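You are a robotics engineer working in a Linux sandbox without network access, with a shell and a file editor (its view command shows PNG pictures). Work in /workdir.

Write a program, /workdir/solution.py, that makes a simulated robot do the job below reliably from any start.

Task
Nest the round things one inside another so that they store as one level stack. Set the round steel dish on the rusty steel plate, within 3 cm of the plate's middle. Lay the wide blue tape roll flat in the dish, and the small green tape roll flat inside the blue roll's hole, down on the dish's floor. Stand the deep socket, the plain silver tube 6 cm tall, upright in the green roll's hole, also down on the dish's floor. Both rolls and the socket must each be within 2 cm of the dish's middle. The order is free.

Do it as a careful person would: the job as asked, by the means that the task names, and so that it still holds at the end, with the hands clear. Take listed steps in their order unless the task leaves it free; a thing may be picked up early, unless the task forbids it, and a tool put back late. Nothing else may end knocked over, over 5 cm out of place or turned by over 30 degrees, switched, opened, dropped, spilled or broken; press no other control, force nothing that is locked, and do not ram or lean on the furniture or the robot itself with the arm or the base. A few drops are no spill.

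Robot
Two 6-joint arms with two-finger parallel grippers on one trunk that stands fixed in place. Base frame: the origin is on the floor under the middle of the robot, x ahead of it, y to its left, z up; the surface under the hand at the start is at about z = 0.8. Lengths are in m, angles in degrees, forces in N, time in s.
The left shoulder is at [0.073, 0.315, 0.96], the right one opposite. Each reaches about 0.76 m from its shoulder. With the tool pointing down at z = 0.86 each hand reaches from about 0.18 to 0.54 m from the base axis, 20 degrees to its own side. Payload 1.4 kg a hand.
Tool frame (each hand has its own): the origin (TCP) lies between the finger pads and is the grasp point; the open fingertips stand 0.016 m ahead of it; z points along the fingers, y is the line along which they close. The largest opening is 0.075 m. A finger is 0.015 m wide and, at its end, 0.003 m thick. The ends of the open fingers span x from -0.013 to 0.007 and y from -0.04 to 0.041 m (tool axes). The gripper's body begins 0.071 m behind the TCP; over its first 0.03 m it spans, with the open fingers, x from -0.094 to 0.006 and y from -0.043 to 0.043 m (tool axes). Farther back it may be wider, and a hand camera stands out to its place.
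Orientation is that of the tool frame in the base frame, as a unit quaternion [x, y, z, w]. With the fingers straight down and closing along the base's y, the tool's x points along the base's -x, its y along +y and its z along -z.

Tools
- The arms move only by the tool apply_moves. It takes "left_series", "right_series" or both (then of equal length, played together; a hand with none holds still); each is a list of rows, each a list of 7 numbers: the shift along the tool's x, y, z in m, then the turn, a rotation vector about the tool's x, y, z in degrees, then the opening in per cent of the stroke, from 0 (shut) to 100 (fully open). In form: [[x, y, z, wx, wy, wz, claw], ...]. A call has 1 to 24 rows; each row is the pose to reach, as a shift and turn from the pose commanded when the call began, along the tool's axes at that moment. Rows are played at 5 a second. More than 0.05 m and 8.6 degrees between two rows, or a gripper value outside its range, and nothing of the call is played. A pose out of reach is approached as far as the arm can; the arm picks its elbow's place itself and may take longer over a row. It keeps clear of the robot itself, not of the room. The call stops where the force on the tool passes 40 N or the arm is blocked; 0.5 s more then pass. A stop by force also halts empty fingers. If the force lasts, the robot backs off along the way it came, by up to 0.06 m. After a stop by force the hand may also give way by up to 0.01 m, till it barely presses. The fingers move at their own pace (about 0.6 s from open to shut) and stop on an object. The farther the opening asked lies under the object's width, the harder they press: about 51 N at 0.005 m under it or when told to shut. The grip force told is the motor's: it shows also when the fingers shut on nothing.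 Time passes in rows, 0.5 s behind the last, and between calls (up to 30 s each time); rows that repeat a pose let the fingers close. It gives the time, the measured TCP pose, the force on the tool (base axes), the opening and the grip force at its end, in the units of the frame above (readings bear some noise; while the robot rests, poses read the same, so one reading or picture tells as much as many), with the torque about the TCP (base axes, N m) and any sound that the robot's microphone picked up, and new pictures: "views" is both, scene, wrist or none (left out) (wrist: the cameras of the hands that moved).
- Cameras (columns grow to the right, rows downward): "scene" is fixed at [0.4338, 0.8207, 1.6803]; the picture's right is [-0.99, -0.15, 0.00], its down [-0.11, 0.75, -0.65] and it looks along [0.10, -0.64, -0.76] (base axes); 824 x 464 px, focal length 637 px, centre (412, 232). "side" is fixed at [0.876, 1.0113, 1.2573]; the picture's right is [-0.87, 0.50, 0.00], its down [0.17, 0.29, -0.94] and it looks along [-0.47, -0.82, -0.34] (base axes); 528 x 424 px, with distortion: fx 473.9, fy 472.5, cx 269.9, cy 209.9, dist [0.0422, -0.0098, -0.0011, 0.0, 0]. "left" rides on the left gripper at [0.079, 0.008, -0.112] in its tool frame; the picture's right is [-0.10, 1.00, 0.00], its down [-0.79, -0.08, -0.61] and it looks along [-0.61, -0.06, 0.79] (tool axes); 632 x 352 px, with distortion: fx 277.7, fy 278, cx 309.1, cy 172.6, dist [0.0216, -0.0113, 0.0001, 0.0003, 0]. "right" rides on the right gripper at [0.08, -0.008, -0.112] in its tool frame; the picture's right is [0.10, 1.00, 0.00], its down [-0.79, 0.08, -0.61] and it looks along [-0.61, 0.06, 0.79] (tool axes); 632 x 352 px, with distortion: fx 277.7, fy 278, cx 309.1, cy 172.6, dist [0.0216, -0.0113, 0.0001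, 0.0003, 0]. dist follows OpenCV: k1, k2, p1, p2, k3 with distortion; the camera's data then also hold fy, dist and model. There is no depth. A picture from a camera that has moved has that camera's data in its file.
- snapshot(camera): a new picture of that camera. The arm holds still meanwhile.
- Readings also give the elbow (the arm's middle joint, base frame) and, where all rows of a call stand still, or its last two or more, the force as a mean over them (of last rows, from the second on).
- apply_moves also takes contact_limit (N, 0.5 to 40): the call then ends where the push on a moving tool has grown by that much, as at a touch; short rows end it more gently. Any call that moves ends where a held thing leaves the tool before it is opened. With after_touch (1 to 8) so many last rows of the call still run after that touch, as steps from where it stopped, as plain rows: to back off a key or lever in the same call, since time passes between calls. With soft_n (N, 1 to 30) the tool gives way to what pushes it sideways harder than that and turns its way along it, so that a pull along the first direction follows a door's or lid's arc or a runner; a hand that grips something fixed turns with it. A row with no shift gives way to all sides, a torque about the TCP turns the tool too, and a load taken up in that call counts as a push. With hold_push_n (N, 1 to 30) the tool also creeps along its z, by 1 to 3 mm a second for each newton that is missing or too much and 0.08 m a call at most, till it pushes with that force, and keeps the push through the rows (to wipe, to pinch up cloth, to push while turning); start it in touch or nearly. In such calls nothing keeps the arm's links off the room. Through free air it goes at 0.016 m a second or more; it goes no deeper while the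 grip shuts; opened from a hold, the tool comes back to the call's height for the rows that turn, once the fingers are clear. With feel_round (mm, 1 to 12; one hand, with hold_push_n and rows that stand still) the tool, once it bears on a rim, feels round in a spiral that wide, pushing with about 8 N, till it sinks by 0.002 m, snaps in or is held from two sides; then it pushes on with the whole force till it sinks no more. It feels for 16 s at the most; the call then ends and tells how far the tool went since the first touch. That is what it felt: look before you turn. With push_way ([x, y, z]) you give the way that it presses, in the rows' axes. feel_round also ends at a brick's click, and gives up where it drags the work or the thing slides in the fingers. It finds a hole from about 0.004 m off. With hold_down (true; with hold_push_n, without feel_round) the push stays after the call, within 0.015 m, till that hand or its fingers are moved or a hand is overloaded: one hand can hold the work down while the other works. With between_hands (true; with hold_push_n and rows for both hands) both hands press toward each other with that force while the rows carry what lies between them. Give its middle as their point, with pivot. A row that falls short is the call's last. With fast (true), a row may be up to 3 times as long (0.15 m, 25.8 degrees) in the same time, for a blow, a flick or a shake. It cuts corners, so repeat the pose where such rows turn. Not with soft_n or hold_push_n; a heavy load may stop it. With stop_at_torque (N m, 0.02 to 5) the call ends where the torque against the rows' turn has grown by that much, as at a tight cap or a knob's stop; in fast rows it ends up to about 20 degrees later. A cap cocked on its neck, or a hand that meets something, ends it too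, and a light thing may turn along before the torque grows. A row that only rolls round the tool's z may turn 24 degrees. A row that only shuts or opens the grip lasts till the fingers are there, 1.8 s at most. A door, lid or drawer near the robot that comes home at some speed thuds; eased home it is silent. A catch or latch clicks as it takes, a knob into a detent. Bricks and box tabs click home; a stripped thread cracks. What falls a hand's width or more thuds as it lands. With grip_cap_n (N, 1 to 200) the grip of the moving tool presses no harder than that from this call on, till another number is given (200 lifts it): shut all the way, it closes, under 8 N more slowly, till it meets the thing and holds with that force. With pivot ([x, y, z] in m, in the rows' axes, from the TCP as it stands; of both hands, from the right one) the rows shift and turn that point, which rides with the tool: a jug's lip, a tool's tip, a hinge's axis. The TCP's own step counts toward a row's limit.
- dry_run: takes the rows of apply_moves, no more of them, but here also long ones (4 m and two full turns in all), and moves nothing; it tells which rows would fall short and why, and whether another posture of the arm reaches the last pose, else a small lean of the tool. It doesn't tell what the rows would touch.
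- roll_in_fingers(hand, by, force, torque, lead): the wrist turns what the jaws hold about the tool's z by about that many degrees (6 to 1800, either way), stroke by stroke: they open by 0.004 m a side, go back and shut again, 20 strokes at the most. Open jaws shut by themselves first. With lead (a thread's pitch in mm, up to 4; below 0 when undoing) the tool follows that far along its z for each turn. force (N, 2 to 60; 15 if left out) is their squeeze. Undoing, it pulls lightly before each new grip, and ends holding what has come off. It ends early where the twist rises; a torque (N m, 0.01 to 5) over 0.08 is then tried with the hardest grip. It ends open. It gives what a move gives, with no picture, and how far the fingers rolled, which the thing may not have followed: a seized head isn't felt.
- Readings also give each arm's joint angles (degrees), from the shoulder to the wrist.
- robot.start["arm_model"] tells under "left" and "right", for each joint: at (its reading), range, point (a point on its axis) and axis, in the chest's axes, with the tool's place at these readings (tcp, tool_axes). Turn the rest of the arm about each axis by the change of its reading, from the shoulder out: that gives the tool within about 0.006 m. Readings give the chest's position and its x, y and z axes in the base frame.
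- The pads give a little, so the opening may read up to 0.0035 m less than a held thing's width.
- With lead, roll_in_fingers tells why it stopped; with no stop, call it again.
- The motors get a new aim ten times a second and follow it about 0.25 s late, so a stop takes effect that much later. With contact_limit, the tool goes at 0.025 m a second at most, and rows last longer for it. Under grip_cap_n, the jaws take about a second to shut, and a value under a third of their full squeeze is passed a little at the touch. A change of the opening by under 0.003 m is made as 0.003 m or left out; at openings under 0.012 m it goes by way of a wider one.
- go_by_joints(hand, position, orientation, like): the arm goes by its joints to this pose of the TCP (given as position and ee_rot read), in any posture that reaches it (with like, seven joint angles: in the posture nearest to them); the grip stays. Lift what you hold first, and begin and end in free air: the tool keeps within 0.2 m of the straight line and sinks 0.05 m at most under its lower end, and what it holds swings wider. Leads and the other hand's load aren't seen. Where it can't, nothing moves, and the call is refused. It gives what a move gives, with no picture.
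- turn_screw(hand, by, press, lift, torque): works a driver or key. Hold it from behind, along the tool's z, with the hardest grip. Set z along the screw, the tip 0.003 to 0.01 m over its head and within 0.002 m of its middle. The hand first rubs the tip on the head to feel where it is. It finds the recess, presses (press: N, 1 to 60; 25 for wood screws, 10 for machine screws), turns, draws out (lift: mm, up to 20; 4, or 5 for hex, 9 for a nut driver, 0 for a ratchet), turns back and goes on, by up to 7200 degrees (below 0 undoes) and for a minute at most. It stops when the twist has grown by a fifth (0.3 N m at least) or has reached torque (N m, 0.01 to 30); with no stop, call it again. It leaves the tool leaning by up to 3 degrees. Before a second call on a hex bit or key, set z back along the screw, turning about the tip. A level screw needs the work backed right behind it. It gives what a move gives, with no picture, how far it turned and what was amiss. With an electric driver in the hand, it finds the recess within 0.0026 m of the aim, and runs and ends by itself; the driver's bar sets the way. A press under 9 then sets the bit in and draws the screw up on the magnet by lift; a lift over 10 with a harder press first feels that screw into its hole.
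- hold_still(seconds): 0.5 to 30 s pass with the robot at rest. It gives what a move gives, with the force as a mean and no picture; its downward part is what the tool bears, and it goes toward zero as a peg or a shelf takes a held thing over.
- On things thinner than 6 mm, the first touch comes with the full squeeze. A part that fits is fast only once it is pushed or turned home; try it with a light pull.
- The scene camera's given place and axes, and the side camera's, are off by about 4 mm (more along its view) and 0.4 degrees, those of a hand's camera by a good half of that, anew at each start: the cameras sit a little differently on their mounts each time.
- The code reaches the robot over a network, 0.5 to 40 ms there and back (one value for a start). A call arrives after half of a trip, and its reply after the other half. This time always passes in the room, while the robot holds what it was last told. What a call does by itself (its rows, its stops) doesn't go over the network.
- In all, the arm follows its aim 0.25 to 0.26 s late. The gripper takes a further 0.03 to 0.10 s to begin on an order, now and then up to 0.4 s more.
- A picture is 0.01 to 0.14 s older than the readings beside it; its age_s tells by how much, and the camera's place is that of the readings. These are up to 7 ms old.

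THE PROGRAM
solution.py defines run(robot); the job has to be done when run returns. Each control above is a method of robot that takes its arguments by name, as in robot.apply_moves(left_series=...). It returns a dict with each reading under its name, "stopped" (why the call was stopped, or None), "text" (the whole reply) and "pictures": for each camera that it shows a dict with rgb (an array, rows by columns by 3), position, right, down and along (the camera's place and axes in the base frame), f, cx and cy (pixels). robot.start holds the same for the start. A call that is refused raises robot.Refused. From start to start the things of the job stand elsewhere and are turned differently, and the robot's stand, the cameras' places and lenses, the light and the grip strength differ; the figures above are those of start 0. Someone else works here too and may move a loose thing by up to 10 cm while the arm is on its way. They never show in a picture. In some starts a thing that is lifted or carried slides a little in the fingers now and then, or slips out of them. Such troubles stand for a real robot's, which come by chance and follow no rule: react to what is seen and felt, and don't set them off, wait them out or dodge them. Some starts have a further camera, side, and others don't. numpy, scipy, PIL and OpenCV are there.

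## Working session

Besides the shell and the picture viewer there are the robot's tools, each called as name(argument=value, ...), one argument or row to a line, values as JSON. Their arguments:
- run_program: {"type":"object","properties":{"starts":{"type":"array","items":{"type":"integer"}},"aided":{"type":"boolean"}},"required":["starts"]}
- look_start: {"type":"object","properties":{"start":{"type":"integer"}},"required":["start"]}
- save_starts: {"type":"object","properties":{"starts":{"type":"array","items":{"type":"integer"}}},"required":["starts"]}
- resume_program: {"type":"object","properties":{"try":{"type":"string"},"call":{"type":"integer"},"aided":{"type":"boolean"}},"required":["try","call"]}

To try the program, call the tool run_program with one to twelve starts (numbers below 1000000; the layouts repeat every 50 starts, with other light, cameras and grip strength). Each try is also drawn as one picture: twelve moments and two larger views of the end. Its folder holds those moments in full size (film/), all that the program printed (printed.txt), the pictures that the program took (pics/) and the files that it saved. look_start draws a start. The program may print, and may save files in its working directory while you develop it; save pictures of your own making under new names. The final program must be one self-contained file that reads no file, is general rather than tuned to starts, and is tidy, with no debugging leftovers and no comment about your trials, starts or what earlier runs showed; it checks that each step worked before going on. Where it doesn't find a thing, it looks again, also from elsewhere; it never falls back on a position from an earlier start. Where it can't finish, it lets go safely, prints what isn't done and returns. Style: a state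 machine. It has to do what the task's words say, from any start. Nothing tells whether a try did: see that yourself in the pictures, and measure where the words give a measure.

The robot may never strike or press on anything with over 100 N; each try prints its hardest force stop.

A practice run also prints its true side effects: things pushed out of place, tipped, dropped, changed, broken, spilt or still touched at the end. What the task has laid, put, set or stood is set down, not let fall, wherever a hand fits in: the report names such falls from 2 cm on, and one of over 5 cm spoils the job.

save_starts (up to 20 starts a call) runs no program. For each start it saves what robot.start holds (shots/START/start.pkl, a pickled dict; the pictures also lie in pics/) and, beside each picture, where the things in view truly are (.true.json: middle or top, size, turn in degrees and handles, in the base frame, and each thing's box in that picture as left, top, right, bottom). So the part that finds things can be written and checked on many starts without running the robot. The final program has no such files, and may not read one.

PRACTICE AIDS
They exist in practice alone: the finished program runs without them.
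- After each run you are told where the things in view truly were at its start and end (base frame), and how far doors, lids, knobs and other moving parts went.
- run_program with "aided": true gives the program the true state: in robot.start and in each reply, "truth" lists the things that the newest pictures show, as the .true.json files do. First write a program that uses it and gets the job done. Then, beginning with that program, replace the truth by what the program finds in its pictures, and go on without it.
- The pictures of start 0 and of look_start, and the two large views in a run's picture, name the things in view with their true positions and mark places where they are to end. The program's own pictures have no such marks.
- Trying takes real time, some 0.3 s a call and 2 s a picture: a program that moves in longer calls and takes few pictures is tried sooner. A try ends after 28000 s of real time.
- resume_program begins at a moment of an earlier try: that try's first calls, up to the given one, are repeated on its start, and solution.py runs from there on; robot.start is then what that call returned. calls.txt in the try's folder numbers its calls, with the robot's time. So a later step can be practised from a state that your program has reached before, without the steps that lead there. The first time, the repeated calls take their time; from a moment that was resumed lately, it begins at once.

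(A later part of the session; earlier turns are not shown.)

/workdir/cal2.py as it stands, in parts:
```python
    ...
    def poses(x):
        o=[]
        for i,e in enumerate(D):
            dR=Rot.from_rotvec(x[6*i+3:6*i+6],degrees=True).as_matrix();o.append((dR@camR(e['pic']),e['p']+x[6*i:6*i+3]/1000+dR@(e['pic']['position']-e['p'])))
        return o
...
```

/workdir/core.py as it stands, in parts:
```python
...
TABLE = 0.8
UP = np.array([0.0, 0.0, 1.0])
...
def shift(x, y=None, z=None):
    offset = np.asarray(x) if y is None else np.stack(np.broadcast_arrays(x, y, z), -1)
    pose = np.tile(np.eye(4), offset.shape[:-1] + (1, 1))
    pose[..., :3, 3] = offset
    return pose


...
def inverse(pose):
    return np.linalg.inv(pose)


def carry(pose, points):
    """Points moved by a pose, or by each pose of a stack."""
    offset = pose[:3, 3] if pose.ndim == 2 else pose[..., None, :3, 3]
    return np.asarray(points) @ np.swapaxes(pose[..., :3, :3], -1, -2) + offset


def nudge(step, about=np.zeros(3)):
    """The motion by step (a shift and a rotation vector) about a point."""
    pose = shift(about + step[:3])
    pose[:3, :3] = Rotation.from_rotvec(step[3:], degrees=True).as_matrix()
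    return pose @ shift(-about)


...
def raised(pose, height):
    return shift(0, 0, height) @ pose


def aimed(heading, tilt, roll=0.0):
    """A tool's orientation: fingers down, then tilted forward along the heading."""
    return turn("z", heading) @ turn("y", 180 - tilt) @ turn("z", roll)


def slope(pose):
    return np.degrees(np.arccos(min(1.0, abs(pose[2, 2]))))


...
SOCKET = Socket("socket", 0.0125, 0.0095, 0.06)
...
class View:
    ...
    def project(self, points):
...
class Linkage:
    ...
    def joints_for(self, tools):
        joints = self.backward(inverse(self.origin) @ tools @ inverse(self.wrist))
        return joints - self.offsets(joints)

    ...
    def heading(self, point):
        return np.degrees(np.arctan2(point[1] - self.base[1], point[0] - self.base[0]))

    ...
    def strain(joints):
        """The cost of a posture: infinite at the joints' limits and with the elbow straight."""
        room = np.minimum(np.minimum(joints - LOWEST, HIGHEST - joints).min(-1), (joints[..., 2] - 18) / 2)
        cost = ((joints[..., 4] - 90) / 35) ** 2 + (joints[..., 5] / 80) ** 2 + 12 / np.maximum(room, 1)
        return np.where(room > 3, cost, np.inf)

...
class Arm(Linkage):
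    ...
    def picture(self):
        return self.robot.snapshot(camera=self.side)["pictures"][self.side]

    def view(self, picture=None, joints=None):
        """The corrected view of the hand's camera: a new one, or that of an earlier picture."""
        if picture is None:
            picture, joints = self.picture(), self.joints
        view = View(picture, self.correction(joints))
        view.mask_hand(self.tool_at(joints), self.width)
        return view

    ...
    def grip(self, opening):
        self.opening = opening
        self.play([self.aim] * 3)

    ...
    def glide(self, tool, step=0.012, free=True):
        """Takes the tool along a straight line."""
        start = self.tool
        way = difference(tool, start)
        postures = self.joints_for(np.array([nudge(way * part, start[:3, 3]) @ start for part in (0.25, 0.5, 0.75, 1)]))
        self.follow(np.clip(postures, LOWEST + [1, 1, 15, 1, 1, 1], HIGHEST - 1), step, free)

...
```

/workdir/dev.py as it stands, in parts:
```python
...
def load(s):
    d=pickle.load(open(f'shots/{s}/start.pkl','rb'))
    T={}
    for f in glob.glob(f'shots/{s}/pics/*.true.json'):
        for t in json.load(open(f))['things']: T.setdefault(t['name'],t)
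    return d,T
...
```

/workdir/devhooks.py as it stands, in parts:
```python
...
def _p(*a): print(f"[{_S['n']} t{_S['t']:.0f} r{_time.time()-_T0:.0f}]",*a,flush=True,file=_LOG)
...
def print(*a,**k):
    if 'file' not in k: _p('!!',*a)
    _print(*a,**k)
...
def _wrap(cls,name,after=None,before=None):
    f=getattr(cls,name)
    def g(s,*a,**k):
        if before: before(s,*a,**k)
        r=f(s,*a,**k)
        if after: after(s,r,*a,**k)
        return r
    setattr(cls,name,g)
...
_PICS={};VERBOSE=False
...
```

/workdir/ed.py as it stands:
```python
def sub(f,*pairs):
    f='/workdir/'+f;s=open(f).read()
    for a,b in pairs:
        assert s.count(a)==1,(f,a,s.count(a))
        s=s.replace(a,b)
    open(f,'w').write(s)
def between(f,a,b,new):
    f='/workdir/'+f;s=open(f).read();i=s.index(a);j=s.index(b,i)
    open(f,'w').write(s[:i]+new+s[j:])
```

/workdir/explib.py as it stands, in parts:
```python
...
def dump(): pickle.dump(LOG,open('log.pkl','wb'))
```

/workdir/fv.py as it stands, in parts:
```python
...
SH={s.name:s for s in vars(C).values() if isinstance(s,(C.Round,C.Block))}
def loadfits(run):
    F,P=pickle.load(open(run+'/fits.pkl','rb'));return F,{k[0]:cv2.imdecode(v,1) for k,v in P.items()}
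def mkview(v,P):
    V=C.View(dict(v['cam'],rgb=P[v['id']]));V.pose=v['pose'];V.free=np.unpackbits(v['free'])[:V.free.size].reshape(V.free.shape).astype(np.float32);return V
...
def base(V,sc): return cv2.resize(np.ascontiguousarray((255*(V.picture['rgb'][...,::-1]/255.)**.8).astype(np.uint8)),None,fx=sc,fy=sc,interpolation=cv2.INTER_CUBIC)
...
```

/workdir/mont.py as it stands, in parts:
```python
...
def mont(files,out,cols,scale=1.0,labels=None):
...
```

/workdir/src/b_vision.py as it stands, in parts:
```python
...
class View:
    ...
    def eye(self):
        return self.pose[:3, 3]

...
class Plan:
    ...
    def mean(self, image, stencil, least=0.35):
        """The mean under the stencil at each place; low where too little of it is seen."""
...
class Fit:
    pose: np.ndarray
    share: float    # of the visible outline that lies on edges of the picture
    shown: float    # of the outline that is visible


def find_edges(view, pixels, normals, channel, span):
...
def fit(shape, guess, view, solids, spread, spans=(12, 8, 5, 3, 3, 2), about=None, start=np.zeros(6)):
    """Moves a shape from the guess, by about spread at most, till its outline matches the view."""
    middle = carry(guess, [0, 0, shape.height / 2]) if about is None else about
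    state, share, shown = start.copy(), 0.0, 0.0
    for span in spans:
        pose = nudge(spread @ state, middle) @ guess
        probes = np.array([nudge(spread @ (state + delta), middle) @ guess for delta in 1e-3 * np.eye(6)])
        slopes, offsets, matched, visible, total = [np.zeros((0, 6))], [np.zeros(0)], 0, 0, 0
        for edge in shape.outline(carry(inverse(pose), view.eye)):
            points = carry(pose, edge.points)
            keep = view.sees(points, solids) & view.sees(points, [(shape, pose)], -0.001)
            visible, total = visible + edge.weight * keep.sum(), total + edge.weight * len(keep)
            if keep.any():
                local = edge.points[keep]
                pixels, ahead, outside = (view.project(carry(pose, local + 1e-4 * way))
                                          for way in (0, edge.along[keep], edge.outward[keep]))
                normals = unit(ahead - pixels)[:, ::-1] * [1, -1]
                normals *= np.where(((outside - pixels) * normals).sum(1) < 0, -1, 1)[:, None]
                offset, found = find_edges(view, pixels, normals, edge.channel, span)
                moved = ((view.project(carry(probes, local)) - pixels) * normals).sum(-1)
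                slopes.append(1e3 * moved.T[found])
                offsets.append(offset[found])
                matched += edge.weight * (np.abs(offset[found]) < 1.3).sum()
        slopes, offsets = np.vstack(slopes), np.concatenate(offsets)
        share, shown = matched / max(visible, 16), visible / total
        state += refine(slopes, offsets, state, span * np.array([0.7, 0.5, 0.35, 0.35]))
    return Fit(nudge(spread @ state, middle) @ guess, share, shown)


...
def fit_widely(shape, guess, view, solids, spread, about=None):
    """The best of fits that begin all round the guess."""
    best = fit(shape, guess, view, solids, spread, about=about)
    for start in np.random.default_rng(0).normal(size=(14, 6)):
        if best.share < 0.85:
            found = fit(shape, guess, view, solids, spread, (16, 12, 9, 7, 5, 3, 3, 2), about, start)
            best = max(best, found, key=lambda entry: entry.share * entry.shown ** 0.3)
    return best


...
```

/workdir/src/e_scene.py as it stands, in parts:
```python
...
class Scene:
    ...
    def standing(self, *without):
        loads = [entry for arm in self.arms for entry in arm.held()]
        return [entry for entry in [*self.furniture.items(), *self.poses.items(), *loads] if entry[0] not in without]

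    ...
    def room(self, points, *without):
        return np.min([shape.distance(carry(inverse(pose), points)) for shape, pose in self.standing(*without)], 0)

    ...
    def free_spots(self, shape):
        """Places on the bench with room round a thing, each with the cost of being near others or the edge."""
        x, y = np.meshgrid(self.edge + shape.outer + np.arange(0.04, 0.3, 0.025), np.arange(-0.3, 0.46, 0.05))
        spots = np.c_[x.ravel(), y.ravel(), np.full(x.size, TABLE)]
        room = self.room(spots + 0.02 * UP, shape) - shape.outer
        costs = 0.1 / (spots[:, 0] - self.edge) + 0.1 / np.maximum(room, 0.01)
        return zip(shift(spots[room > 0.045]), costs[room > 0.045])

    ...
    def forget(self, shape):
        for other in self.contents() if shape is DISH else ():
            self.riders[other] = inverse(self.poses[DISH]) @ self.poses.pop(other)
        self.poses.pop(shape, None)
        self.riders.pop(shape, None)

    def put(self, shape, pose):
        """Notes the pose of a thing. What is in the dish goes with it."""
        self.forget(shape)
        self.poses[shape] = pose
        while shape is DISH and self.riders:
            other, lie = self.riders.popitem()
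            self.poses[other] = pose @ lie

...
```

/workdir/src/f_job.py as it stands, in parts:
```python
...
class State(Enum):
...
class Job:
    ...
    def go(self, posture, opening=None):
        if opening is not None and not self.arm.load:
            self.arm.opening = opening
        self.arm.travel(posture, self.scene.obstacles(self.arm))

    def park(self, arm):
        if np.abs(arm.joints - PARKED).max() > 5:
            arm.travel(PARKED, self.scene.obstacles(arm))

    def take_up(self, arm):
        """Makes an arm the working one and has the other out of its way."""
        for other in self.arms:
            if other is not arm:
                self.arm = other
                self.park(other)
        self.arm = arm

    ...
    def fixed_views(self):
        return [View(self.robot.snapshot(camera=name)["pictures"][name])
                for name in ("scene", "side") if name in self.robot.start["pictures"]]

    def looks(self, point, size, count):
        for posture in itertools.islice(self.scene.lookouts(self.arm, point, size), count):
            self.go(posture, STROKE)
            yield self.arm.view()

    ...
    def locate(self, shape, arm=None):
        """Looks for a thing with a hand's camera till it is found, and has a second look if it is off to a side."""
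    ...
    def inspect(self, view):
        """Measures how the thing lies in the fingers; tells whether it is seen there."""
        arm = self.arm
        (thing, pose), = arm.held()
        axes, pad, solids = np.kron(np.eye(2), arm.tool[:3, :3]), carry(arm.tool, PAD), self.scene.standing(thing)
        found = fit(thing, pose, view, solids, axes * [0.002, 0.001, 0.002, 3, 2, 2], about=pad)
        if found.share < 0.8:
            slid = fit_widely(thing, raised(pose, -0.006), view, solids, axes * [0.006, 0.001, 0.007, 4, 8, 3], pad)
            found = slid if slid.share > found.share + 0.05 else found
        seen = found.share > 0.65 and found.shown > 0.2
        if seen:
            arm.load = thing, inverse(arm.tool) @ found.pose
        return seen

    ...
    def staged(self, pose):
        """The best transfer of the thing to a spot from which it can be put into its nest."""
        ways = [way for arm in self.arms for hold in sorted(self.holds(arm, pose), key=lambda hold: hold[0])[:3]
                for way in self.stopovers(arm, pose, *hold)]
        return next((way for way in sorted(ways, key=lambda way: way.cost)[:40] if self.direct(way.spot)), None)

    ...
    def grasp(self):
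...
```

```bash
cd /workdir && python3 - <<'E'
from ed import *
sub('src/e_scene.py',('''        self.forget(shape)
        self.poses[shape] = pose
''','''        self.forget(shape)
        self.poses[shape] = pose = raised(pose, max(0.0, TABLE - pose[2, 3]))
'''))
sub('src/b_vision.py',
('''    shown: float    # of the outline that is visible
''','''    shown: float    # of the outline that is visible
    strayed: float  # from the guess, in units of the spread
'''),
('return Fit(nudge(spread @ state, middle) @ guess, share, shown)','return Fit(nudge(spread @ state, middle) @ guess, share, shown, np.abs(state).max())'),
('''    """The best of fits that begin all round the guess."""
    best = fit(shape, guess, view, solids, spread, about=about)
    for start in np.random.default_rng(0).normal(size=(14, 6)):
        if best.share < 0.85:
            found = fit(shape, guess, view, solids, spread, (16, 12, 9, 7, 5, 3, 3, 2), about, start)
            best = max(best, found, key=lambda entry: entry.share * entry.shown ** 0.3)
''','''    """The best of fits that begin all round the guess and end within three times the spread of it."""
    best = Fit(guess, 0.0, 0.0, 0.0)
    for start in [np.zeros(6), *np.random.default_rng(0).normal(size=(14, 6))]:
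        if best.share < 0.85:
            found = fit(shape, guess, view, solids, spread, (16, 12, 9, 7, 5, 3, 3, 2), about, start)
            best = max(best, found, key=lambda entry: (entry.strayed < 3) * entry.share * entry.shown ** 0.3)
'''))
between('src/f_job.py','        found = fit(thing, pose, view, solids, axes *','        if seen:','''        found = fit(thing, pose, view, solids, axes * [0.002, 0.001, 0.002, 2, 1.5, 1.5], about=pad)
        if found.share < 0.8 or found.strayed > 3:
            swing = [1.5, 2, 1.5] if thing is SOCKET else [4, 7, 3]
            slid = fit_widely(thing, raised(pose, -0.006), view, solids, axes * [0.006, 0.001, 0.008, *swing], pad)
            found = slid if slid.share > found.share + 0.05 or found.strayed > 3 else found
        seen = found.share > 0.6 and found.shown > 0.2
''')
E
cat > rf5.py <<'E'
"""redo inspect on all logged in-hand fits"""
from rf import *
import types
runs=sys.argv[1:] or [os.path.basename(r) for r in sorted(glob.glob('runs/01[1-9]_*'))]
res={}
for run in runs:
    F,P=loadfits('runs/'+run)
    for f in F:
        if f['kind']!='hand' or not f['truth']: continue
        sh=SH[f['name']];V=mkview(f['views'][0],P);tool=np.eye(4);tool[:3,:3]=f['spread'][:3,:3]/np.linalg.norm(f['spread'][:3,:3],axis=0)
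        if np.linalg.norm(C.carry(f['guess'],[0,0,sh.height/2])-f['truth']['centre'])>.025 or abs(C.slope(f['guess'])-f['truth']['tilt'])>10: continue
        s=1 if np.linalg.norm(V.eye-C.carry(f['guess'],[0,0,0]))<9 else 0
        tool[:3,3]=V.eye-tool[:3,:3]@C.CAMERA
        arm=types.SimpleNamespace(tool=tool,held=lambda:[(sh,f['guess'])],load=(sh,C.inverse(tool)@f['guess']))
        j=types.SimpleNamespace(arm=arm,scene=types.SimpleNamespace(standing=lambda t:[(SH[n],p) for n,p in f['solids']]))
        seen=C.Job.inspect(j,V);p=tool@arm.load[1]
        res.setdefault(sh.name,[]).append((seen,np.linalg.norm(C.carry(p,[0,0,sh.height/2])-f['truth']['centre'])*1000,abs(C.slope(p)-f['truth']['tilt']),run,f['views'][0]['id']))
for n,R in res.items():
    print(n,len(R),'unseen',[r[3:] for r in R if not r[0]],'rms %.1f'%np.sqrt(np.mean([r[1]**2 for r in R])),'worst',[(round(r[1]),*r[3:]) for r in sorted(R,key=lambda r:-r[1])[:3]],'slope',[(round(r[2]),*r[3:]) for r in sorted(R,key=lambda r:-r[2])[:3]])
E
cat > inj_data.py <<'E'

def _collect(s):
    rng=np.random.default_rng(int(s.scene.edge*1e6))
    s.thing=SOCKET;s.rounds[SOCKET]=1;s.locate(SOCKET);s.direct=lambda p:True
    s.transfer=s.staged(s.scene.poses[SOCKET]);s.take_up(s.transfer.arm);s.locate(SOCKET,s.arm);s.grasp();arm=s.arm
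    spots=[p for p,c in s.scene.free_spots(SOCKET) if p[0,3]>s.scene.edge+.12 and s.scene.room(p[:3,3]+.02*UP)>.09 and abs(p[1,3]-arm.base[1])<.25]
    for k in rng.permutation(len(spots)):
        tool=shift(spots[k][:3,3]+[0,0,.07])@aimed(arm.heading(spots[k][:3,3])+rng.uniform(-40,40),25,rng.uniform(-50,50))
        if np.isfinite(arm.strain(arm.joints_for(tool))): break
    s.go(arm.joints_for(tool));arm.load=None;arm.grip(.06);arm.glide(raised(arm.tool,.08));s.robot.hold_still(seconds=3)
    s.fixed_views();arm.view()
    for a in (arm,):
        for v in s.looks(np.array(_S['truth'][SOCKET]['centre']),SOCKET.reach,6): _p('truth',_S['truth'][SOCKET])
        for v in s.looks(np.array(_S['truth'][SOCKET]['centre'])+[.05,.06,0],.1,2): pass
    s.park(arm)
    for v in s.fixed_views(): _PICS[(v.picture['id'],v.picture['rgb'].shape)]=v.picture['rgb']
    _pk.dump(([dict(id=v.picture['id'],pose=v.pose,free=np.packbits(v.free>0),cam={k:x for k,x in v.picture.items() if k!='rgb'}) for v in _VIEWS[-11:]],_S['truth'][SOCKET],[(a.name,p) for a,p in s.scene.standing()]),open('lying.pkl','wb'))
    return State.END
Job.choose=_collect
_VIEWS=[]
_wrap(View,'__init__',lambda s,r,*a:_VIEWS.append(s))
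E
./build.sh devhooks.py inj_data.py; python3 rf5.py
```

```text
steel dish 107 unseen [] rms 4.0 worst [(7, '012_start5', 65), (7, '013_start5', 64), (7, '012_start5', 63)] slope [(2, '012_start25', 87), (2, '012_start25', 90), (1, '014_start31', 51)]
green roll 52 unseen [('014_start13', 110)] rms 2.9 worst [(6, '013_start5', 123), (6, '013_start5', 125), (5, '014_start9', 95)] slope [(1, '014_start13', 102), (1, '014_start9', 106), (1, '014_start13', 100)]
blue roll 70 unseen [] rms 3.1 worst [(8, '012_start25', 139), (5, '014_start9', 125), (5, '012_start3', 123)] slope [(1, '012_start25', 147), (1, '013_start24', 130), (1, '014_start31', 112)]
socket 101 unseen [('012_start3', 275), ('013_start24', 217), ('014_start13', 192)] rms 3.5 worst [(14, '013_start24', 192), (7, '013_start0', 181), (7, '013_start24', 217)] slope [(9, '013_start17', 235), (9, '013_start17', 231), (4, '013_start5', 426)]
```

run_program(
  starts=[30,78,31,59,13,60],
  aided=true,
)

```text
start 30: the program ran to its end; ended at 176 s after 85 calls; force stops 0; side effects: spark socket tipped; picture: runs/015_start30/film.png
truly, at the start (base frame, m): steel parts dish middle [0.406, 0.355, 0.821], turned 118.0 degrees; steel plate middle [0.434, -0.048, 0.806], turned -61.0 degrees; masking tape middle [0.379, -0.241, 0.812], turned 63.0 degrees; insulating tape middle [0.591, 0.138, 0.809], turned 96.0 degrees; deep socket middle [0.668, 0.065, 0.994], turned -90.0 degrees; drift punch middle [0.625, -0.178, 0.976], turned -70.0 degrees; red pail middle [0.624, -0.45, 0.98], turned -90.0 degrees; ball bearing race middle [0.61, -0.118, 0.97], turned -90.0 degrees; rusty 11 mm combination wrench middle [0.603, 0.002, 0.968], turned -88.0 degrees; 3/8 in combination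 wrench middle [0.62, 0.001, 0.975], turned -76.0 degrees; 10 mm combination wrench middle [0.635, 0.011, 0.968], turned -94.0 degrees; rusty 11 mm combination wrench middle [0.668, -0.195, 0.968], turned -2.0 degrees; 9 mm combination wrench middle [0.663, -0.165, 0.968], turned -10.0 degrees; pail handle middle [0.578, -0.581, 1.023], turned to -0.0 degrees (shut 0.0, open 237.0); rivet tin middle [0.67, 0.0, 0.982], turned -82.0 degrees; spark plug box middle [0.707, -0.179, 0.986], turned -60.0 degrees
truly, at the end (base frame, m): steel parts dish middle [0.406, 0.355, 0.821], turned 118.0 degrees; steel plate middle [0.434, -0.048, 0.806], turned -61.0 degrees; masking tape middle [0.446, -0.269, 0.812], turned 59.0 degrees; insulating tape middle [0.591, 0.138, 0.809], turned 96.0 degrees; deep socket middle [0.421, 0.154, 0.812], turned 168.0 degrees; pail handle middle [0.578, -0.581, 1.023], turned to -0.0 degrees (shut 0.0, open 237.0); red pail middle [0.624, -0.45, 0.98], turned -90.0 degrees; drift punch middle [0.625, -0.178, 0.976], turned -70.0 degrees
truly, parts that move: pail handle turns from 0 (shut) to 237 (open) degrees: -0 at the start, -0 to -0 on the way, -0 at the end; steel case lid turns from 0 (shut) to 100 (open) degrees: -0 at the start, -0 to -0 on the way, -0 at the end
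Not in place: steel dish, green roll, blue roll, socket

start 78: the program ran to its end; ended at 92 s after 41 calls; force stops 0; side effects: none; picture: runs/015_start78/film.png
truly, at the start (base frame, m): steel parts dish middle [0.411, 0.288, 0.821], turned 88.0 degrees; steel plate middle [0.397, 0.064, 0.806], turned -68.0 degrees; masking tape middle [0.489, -0.204, 0.812], turned -180.0 degrees; insulating tape middle [0.582, 0.143, 0.809], turned -90.0 degrees; deep socket middle [0.668, 0.065, 0.994], turned -90.0 degrees; drift punch middle [0.625, -0.178, 0.976], turned -70.0 degrees; red pail middle [0.624, -0.45, 0.98], turned -90.0 degrees; ball bearing race middle [0.61, -0.118, 0.97], turned -90.0 degrees; 3/8 in combination wrench middle [0.62, 0.001, 0.975], turned -76.0 degrees; 10 mm combination wrench middle [0.635, 0.011, 0.968], turned -94.0 degrees; rusty 11 mm combination wrench middle [0.668, -0.195, 0.968], turned -2.0 degrees; 9 mm combination wrench middle [0.663, -0.165, 0.968], turned -10.0 degrees; pail handle middle [0.578, -0.581, 1.023], turned to -0.0 degrees (shut 0.0, open 237.0); rivet tin middle [0.67, 0.0, 0.982], turned -82.0 degrees; spark plug box middle [0.707, -0.179, 0.986], turned -60.0 degrees; steel case lid middle [0.667, -0.068, 0.961], turned to -0.0 degrees (shut 0.0, open 100.0)
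truly, at the end (base frame, m): steel parts dish middle [0.411, 0.288, 0.821], turned 88.0 degrees; steel plate middle [0.397, 0.064, 0.806], turned -68.0 degrees; masking tape middle [0.489, -0.204, 0.812], turned -180.0 degrees; insulating tape middle [0.582, 0.143, 0.809], turned -90.0 degrees; deep socket middle [0.668, 0.065, 0.994], turned -90.0 degrees; 3/8 in combination wrench middle [0.62, 0.001, 0.975], turned -76.0 degrees; rusty 11 mm combination wrench middle [0.603, 0.002, 0.968], turned -88.0 degrees; 10 mm combination wrench middle [0.635, 0.011, 0.968], turned -94.0 degrees; rivet tin middle [0.67, 0.0, 0.982], turned -82.0 degrees; tied cable coil middle [0.75, -0.015, 1.048], turned -81.0 degrees; orange lot tag middle [0.713, -0.071, 1.015], its own corners [[0.722, -0.033, 1.067], [0.675, -0.089, 0.966], [0.704, -0.11, 0.964], [0.753, -0.051, 1.063]], 72% lying open; steel case lid middle [0.667, -0.068, 0.961], turned to -0.0 degrees (shut 0.0, open 100.0); ball bearing race middle [0.61, -0.118, 0.97], turned -90.0 degrees; 9 mm combination wrench middle [0.663, -0.165, 0.968], turned -10.0 degrees; drift punch middle [0.625, -0.178, 0.976], turned -70.0 degrees; steel tool case middle [0.667, -0.068, 0.881], turned -90.0 degrees
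truly, parts that move: pail handle turns from 0 (shut) to 237 (open) degrees: -0 at the start, -0 to -0 on the way, -0 at the end; steel case lid turns from 0 (shut) to 100 (open) degrees: -0 at the start, -0 to -0 on the way, -0 at the end
Traceback (most recent call last):
  File "solution.py", line 1681, in run
    try: _run(_Robot(robot))
         ~~~~^^^^^^^^^^^^^^^
  File "solution.py", line 1600, in run
    Job(robot).run()
    ~~~~~~~~~~~~~~^^
  File "solution.py", line 1633, in g
    r=f(s,*a,**k)
  File "solution.py", line 1175, in run
    state = getattr(self, state.name.lower())()
  File "solution.py", line 1689, in _collect
    s.transfer=s.staged(s.scene.poses[SOCKET]);s.take_up(s.transfer.arm);s.locate(SOCKET,s.arm);s.grasp();arm=s.arm
                                                         ^^^^^^^^^^^^^^
AttributeError: 'NoneType' object has no attribute 'arm'

start 31: the program ran to its end; ended at 184 s after 83 calls; force stops 0; side effects: spark socket tipped; picture: runs/015_start31/film.png
truly, at the start (base frame, m): steel parts dish middle [0.447, 0.164, 0.821], turned -177.0 degrees; steel plate middle [0.4, -0.012, 0.806], turned 177.0 degrees; masking tape middle [0.411, -0.166, 0.812], turned 117.0 degrees; insulating tape middle [0.768, 0.29, 0.809], turned 79.0 degrees; deep socket middle [0.718, 0.115, 0.994], turned -90.0 degrees; red pail middle [0.674, -0.4, 0.98], turned -90.0 degrees; drift punch middle [0.675, -0.128, 0.976], turned -70.0 degrees; ball bearing race middle [0.66, -0.068, 0.97], turned -90.0 degrees; rusty 11 mm combination wrench middle [0.718, -0.145, 0.968], turned -2.0 degrees; rusty 11 mm combination wrench middle [0.653, 0.052, 0.968], turned -88.0 degrees; 9 mm combination wrench middle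 [0.713, -0.115, 0.968], turned -10.0 degrees; 3/8 in combination wrench middle [0.67, 0.051, 0.975], turned -76.0 degrees; 10 mm combination wrench middle [0.685, 0.061, 0.968], turned -94.0 degrees; perforated steel strip middle [0.752, -0.441, 1.027], turned -92.0 degrees; spark plug box middle [0.757, -0.129, 0.986], turned -60.0 degrees; rivet tin middle [0.72, 0.05, 0.982], turned -82.0 degrees
truly, at the end (base frame, m): steel parts dish middle [0.447, 0.164, 0.821], turned -177.0 degrees; steel plate middle [0.4, -0.012, 0.806], turned 177.0 degrees; masking tape middle [0.411, -0.166, 0.812], turned 117.0 degrees; insulating tape middle [0.768, 0.29, 0.809], turned 79.0 degrees; deep socket middle [0.473, 0.351, 0.812], turned -30.0 degrees; red pail middle [0.674, -0.4, 0.98], turned -90.0 degrees
truly, parts that move: steel case lid turns from 0 (shut) to 100 (open) degrees: -0 at the start, -0 to -0 on the way, -0 at the end; pail handle turns from 0 (shut) to 237 (open) degrees: -0 at the start, -0 to -0 on the way, -0 at the end
Not in place: steel dish, green roll, blue roll, socket

start 59: the program ran to its end; ended at 179 s after 80 calls; force stops 0; side effects: spark socket tipped; picture: runs/015_start59/film.png
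truly, at the start (base frame, m): steel parts dish middle [0.383, 0.392, 0.821], turned 66.0 degrees; steel plate middle [0.369, 0.129, 0.806], turned -166.0 degrees; masking tape middle [0.38, -0.054, 0.812], turned -122.0 degrees; insulating tape middle [0.749, 0.251, 0.809], turned 145.0 degrees; deep socket middle [0.668, 0.165, 0.994], turned -90.0 degrees; rusty 11 mm combination wrench middle [0.603, 0.102, 0.968], turned -88.0 degrees; 3/8 in combination wrench middle [0.62, 0.101, 0.975], turned -76.0 degrees; 10 mm combination wrench middle [0.635, 0.111, 0.968], turned -94.0 degrees; red pail middle [0.624, -0.35, 0.98], turned -90.0 degrees; rivet tin middle [0.67, 0.1, 0.982], turned -82.0 degrees; steel tool case middle [0.667, 0.032, 0.881], turned -90.0 degrees; steel case lid middle [0.667, 0.032, 0.961], turned to -0.0 degrees (shut 0.0, open 100.0); ball bearing race middle [0.61, -0.018, 0.97], turned -90.0 degrees; drift punch middle [0.625, -0.078, 0.976], turned -70.0 degrees; rusty 11 mm combination wrench middle [0.668, -0.095, 0.968], turned -2.0 degrees; 9 mm combination wrench middle [0.663, -0.065, 0.968], turned -10.0 degrees
truly, at the end (base frame, m): steel parts dish middle [0.383, 0.392, 0.821], turned 66.0 degrees; steel plate middle [0.369, 0.129, 0.806], turned -166.0 degrees; masking tape middle [0.38, -0.054, 0.812], turned -122.0 degrees; insulating tape middle [0.749, 0.251, 0.809], turned 145.0 degrees; deep socket middle [0.573, 0.324, 0.812], turned 88.0 degrees; pail handle middle [0.578, -0.481, 1.023], turned to -0.0 degrees (shut 0.0, open 237.0); red pail middle [0.624, -0.35, 0.98], turned -90.0 degrees
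truly, parts that move: steel case lid turns from 0 (shut) to 100 (open) degrees: -0 at the start, -0 to -0 on the way, -0 at the end; pail handle turns from 0 (shut) to 237 (open) degrees: -0 at the start, -0 to -0 on the way, -0 at the end
Not in place: steel dish, green roll, blue roll, socket

start 13: the program ran to its end; ended at 182 s after 85 calls; force stops 0; side effects: spark socket tipped; picture: runs/015_start13/film.png
truly, at the start (base frame, m): steel parts dish middle [0.533, 0.265, 0.821], turned -108.0 degrees; steel plate middle [0.449, -0.046, 0.806], turned 132.0 degrees; masking tape middle [0.372, -0.317, 0.812], turned 66.0 degrees; insulating tape middle [0.729, 0.14, 0.809], turned 82.0 degrees; deep socket middle [0.668, 0.065, 0.994], turned -90.0 degrees; drift punch middle [0.625, -0.178, 0.976], turned -70.0 degrees; red pail middle [0.624, -0.45, 0.98], turned -90.0 degrees; ball bearing race middle [0.61, -0.118, 0.97], turned -90.0 degrees; rusty 11 mm combination wrench middle [0.603, 0.002, 0.968], turned -88.0 degrees; 3/8 in combination wrench middle [0.62, 0.001, 0.975], turned -76.0 degrees; 10 mm combination wrench middle [0.635, 0.011, 0.968], turned -94.0 degrees; rusty 11 mm combination wrench middle [0.668, -0.195, 0.968], turned -2.0 degrees; 9 mm combination wrench middle [0.663, -0.165, 0.968], turned -10.0 degrees; rivet tin middle [0.67, 0.0, 0.982], turned -82.0 degrees; steel tool case middle [0.667, -0.068, 0.881], turned -90.0 degrees; spark plug box middle [0.707, -0.179, 0.986], turned -60.0 degrees
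truly, at the end (base frame, m): steel parts dish middle [0.533, 0.265, 0.821], turned -108.0 degrees; steel plate middle [0.449, -0.046, 0.806], turned 132.0 degrees; masking tape middle [0.372, -0.317, 0.812], turned 66.0 degrees; insulating tape middle [0.729, 0.14, 0.809], turned 82.0 degrees; deep socket middle [0.458, 0.446, 0.812], turned -129.0 degrees; pail handle middle [0.578, -0.581, 1.023], turned to -0.0 degrees (shut 0.0, open 237.0); red pail middle [0.624, -0.45, 0.98], turned -90.0 degrees; drift punch middle [0.625, -0.178, 0.976], turned -70.0 degrees
truly, parts that move: steel case lid turns from 0 (shut) to 100 (open) degrees: -0 at the start, -0 to -0 on the way, -0 at the end; pail handle turns from 0 (shut) to 237 (open) degrees: -0 at the start, -0 to -0 on the way, -0 at the end
Not in place: steel dish, green roll, blue roll, socket

start 60: the program ran to its end; ended at 155 s after 76 calls; force stops 0; side effects: spark socket tipped; picture: runs/015_start60/film.png
truly, at the start (base frame, m): steel parts dish middle [0.399, 0.377, 0.821], turned -23.0 degrees; steel plate middle [0.314, 0.025, 0.806], turned -173.0 degrees; masking tape middle [0.285, -0.183, 0.812], turned 102.0 degrees; insulating tape middle [0.699, 0.309, 0.809], turned -104.0 degrees; deep socket middle [0.618, 0.115, 0.994], turned -90.0 degrees; drift punch middle [0.575, -0.128, 0.976], turned -70.0 degrees; ball bearing race middle [0.56, -0.068, 0.97], turned -90.0 degrees; rusty 11 mm combination wrench middle [0.618, -0.145, 0.968], turned -2.0 degrees; red pail middle [0.574, -0.4, 0.98], turned -90.0 degrees; 9 mm combination wrench middle [0.613, -0.115, 0.968], turned -10.0 degrees; spark plug box middle [0.657, -0.129, 0.986],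 turned -60.0 degrees; rusty 11 mm combination wrench middle [0.553, 0.052, 0.968], turned -88.0 degrees; 10 mm combination wrench middle [0.585, 0.061, 0.968], turned -94.0 degrees; 3/8 in combination wrench middle [0.57, 0.051, 0.975], turned -76.0 degrees; steel case lid middle [0.617, -0.018, 0.961], turned to -0.0 degrees (shut 0.0, open 100.0); rivet tin middle [0.62, 0.05, 0.982], turned -82.0 degrees
truly, at the end (base frame, m): steel parts dish middle [0.399, 0.377, 0.821], turned -23.0 degrees; steel plate middle [0.314, 0.025, 0.806], turned -173.0 degrees; masking tape middle [0.285, -0.183, 0.812], turned 102.0 degrees; insulating tape middle [0.699, 0.309, 0.809], turned -104.0 degrees; deep socket middle [0.369, 0.189, 0.812], turned -83.0 degrees; pail handle middle [0.528, -0.531, 1.023], turned to -0.0 degrees (shut 0.0, open 237.0); red pail middle [0.574, -0.4, 0.98], turned -90.0 degrees; drift punch middle [0.575, -0.128, 0.976], turned -70.0 degrees; flat file middle [0.684, -0.366, 0.998], turned -92.0 degrees; rusty 11 mm combination wrench middle [0.618, -0.145, 0.968], turned -2.0 degrees
truly, parts that move: steel case lid turns from 0 (shut) to 100 (open) degrees: -0 at the start, -0 to -0 on the way, -0 at the end; pail handle turns from 0 (shut) to 237 (open) degrees: -0 at the start, -0 to -0 on the way, -0 at the end
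Not in place: steel dish, green roll, blue roll, socket
```

```bash
cd /workdir && cat > ly.py <<'E'
from fv import *
def lying():
    for r in sorted(glob.glob('runs/015_*/lying.pkl')):
        run=os.path.dirname(r);F,P=loadfits(run);views,t,sol=pickle.load(open(r,'rb'))
        yield run[5:],[mkview(v,P) for v in views if v['id'] in P],t,[(SH[n],p) for n,p in sol]
if __name__=='__main__':
    ims=[]
    for run,V,t,sol in lying():
        print(run,t,len(V))
        for v in [V[k] for k in (0,1,3,5,6,7,-2)]:
            sc=2 if v.picture['f']<400 else 4
            c=v.project(np.array([t['centre']]))[0];ims.append(cv2.getRectSubPix(base(v,sc),(230,200),tuple(c*sc)))
    mont(ims,'v/a.png',7)
E
python3 ly.py | cut -c1-250
```

```text
015_start13 {'name': 'deep socket', 'centre': [0.458, 0.446, 0.812], 'size': [0.025, 0.025, 0.06], 'yaw': -129.0, 'tilt': 90, 'foot_top_z': [0.798, 0.827]} 11
015_start30 {'name': 'deep socket', 'centre': [0.421, 0.154, 0.812], 'size': [0.025, 0.025, 0.06], 'yaw': 168.0, 'tilt': 90, 'foot_top_z': [0.798, 0.827]} 11
015_start31 {'name': 'deep socket', 'centre': [0.473, 0.351, 0.812], 'size': [0.025, 0.025, 0.06], 'yaw': -30.0, 'tilt': 90, 'foot_top_z': [0.795, 0.83]} 11
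015_start59 {'name': 'deep socket', 'centre': [0.573, 0.324, 0.812], 'size': [0.025, 0.025, 0.06], 'yaw': 88.0, 'tilt': 90, 'foot_top_z': [0.795, 0.83]} 11
015_start60 {'name': 'deep socket', 'centre': [0.369, 0.189, 0.812], 'size': [0.025, 0.025, 0.06], 'yaw': -83.0, 'tilt': 90, 'foot_top_z': [0.798, 0.827]} 11
```

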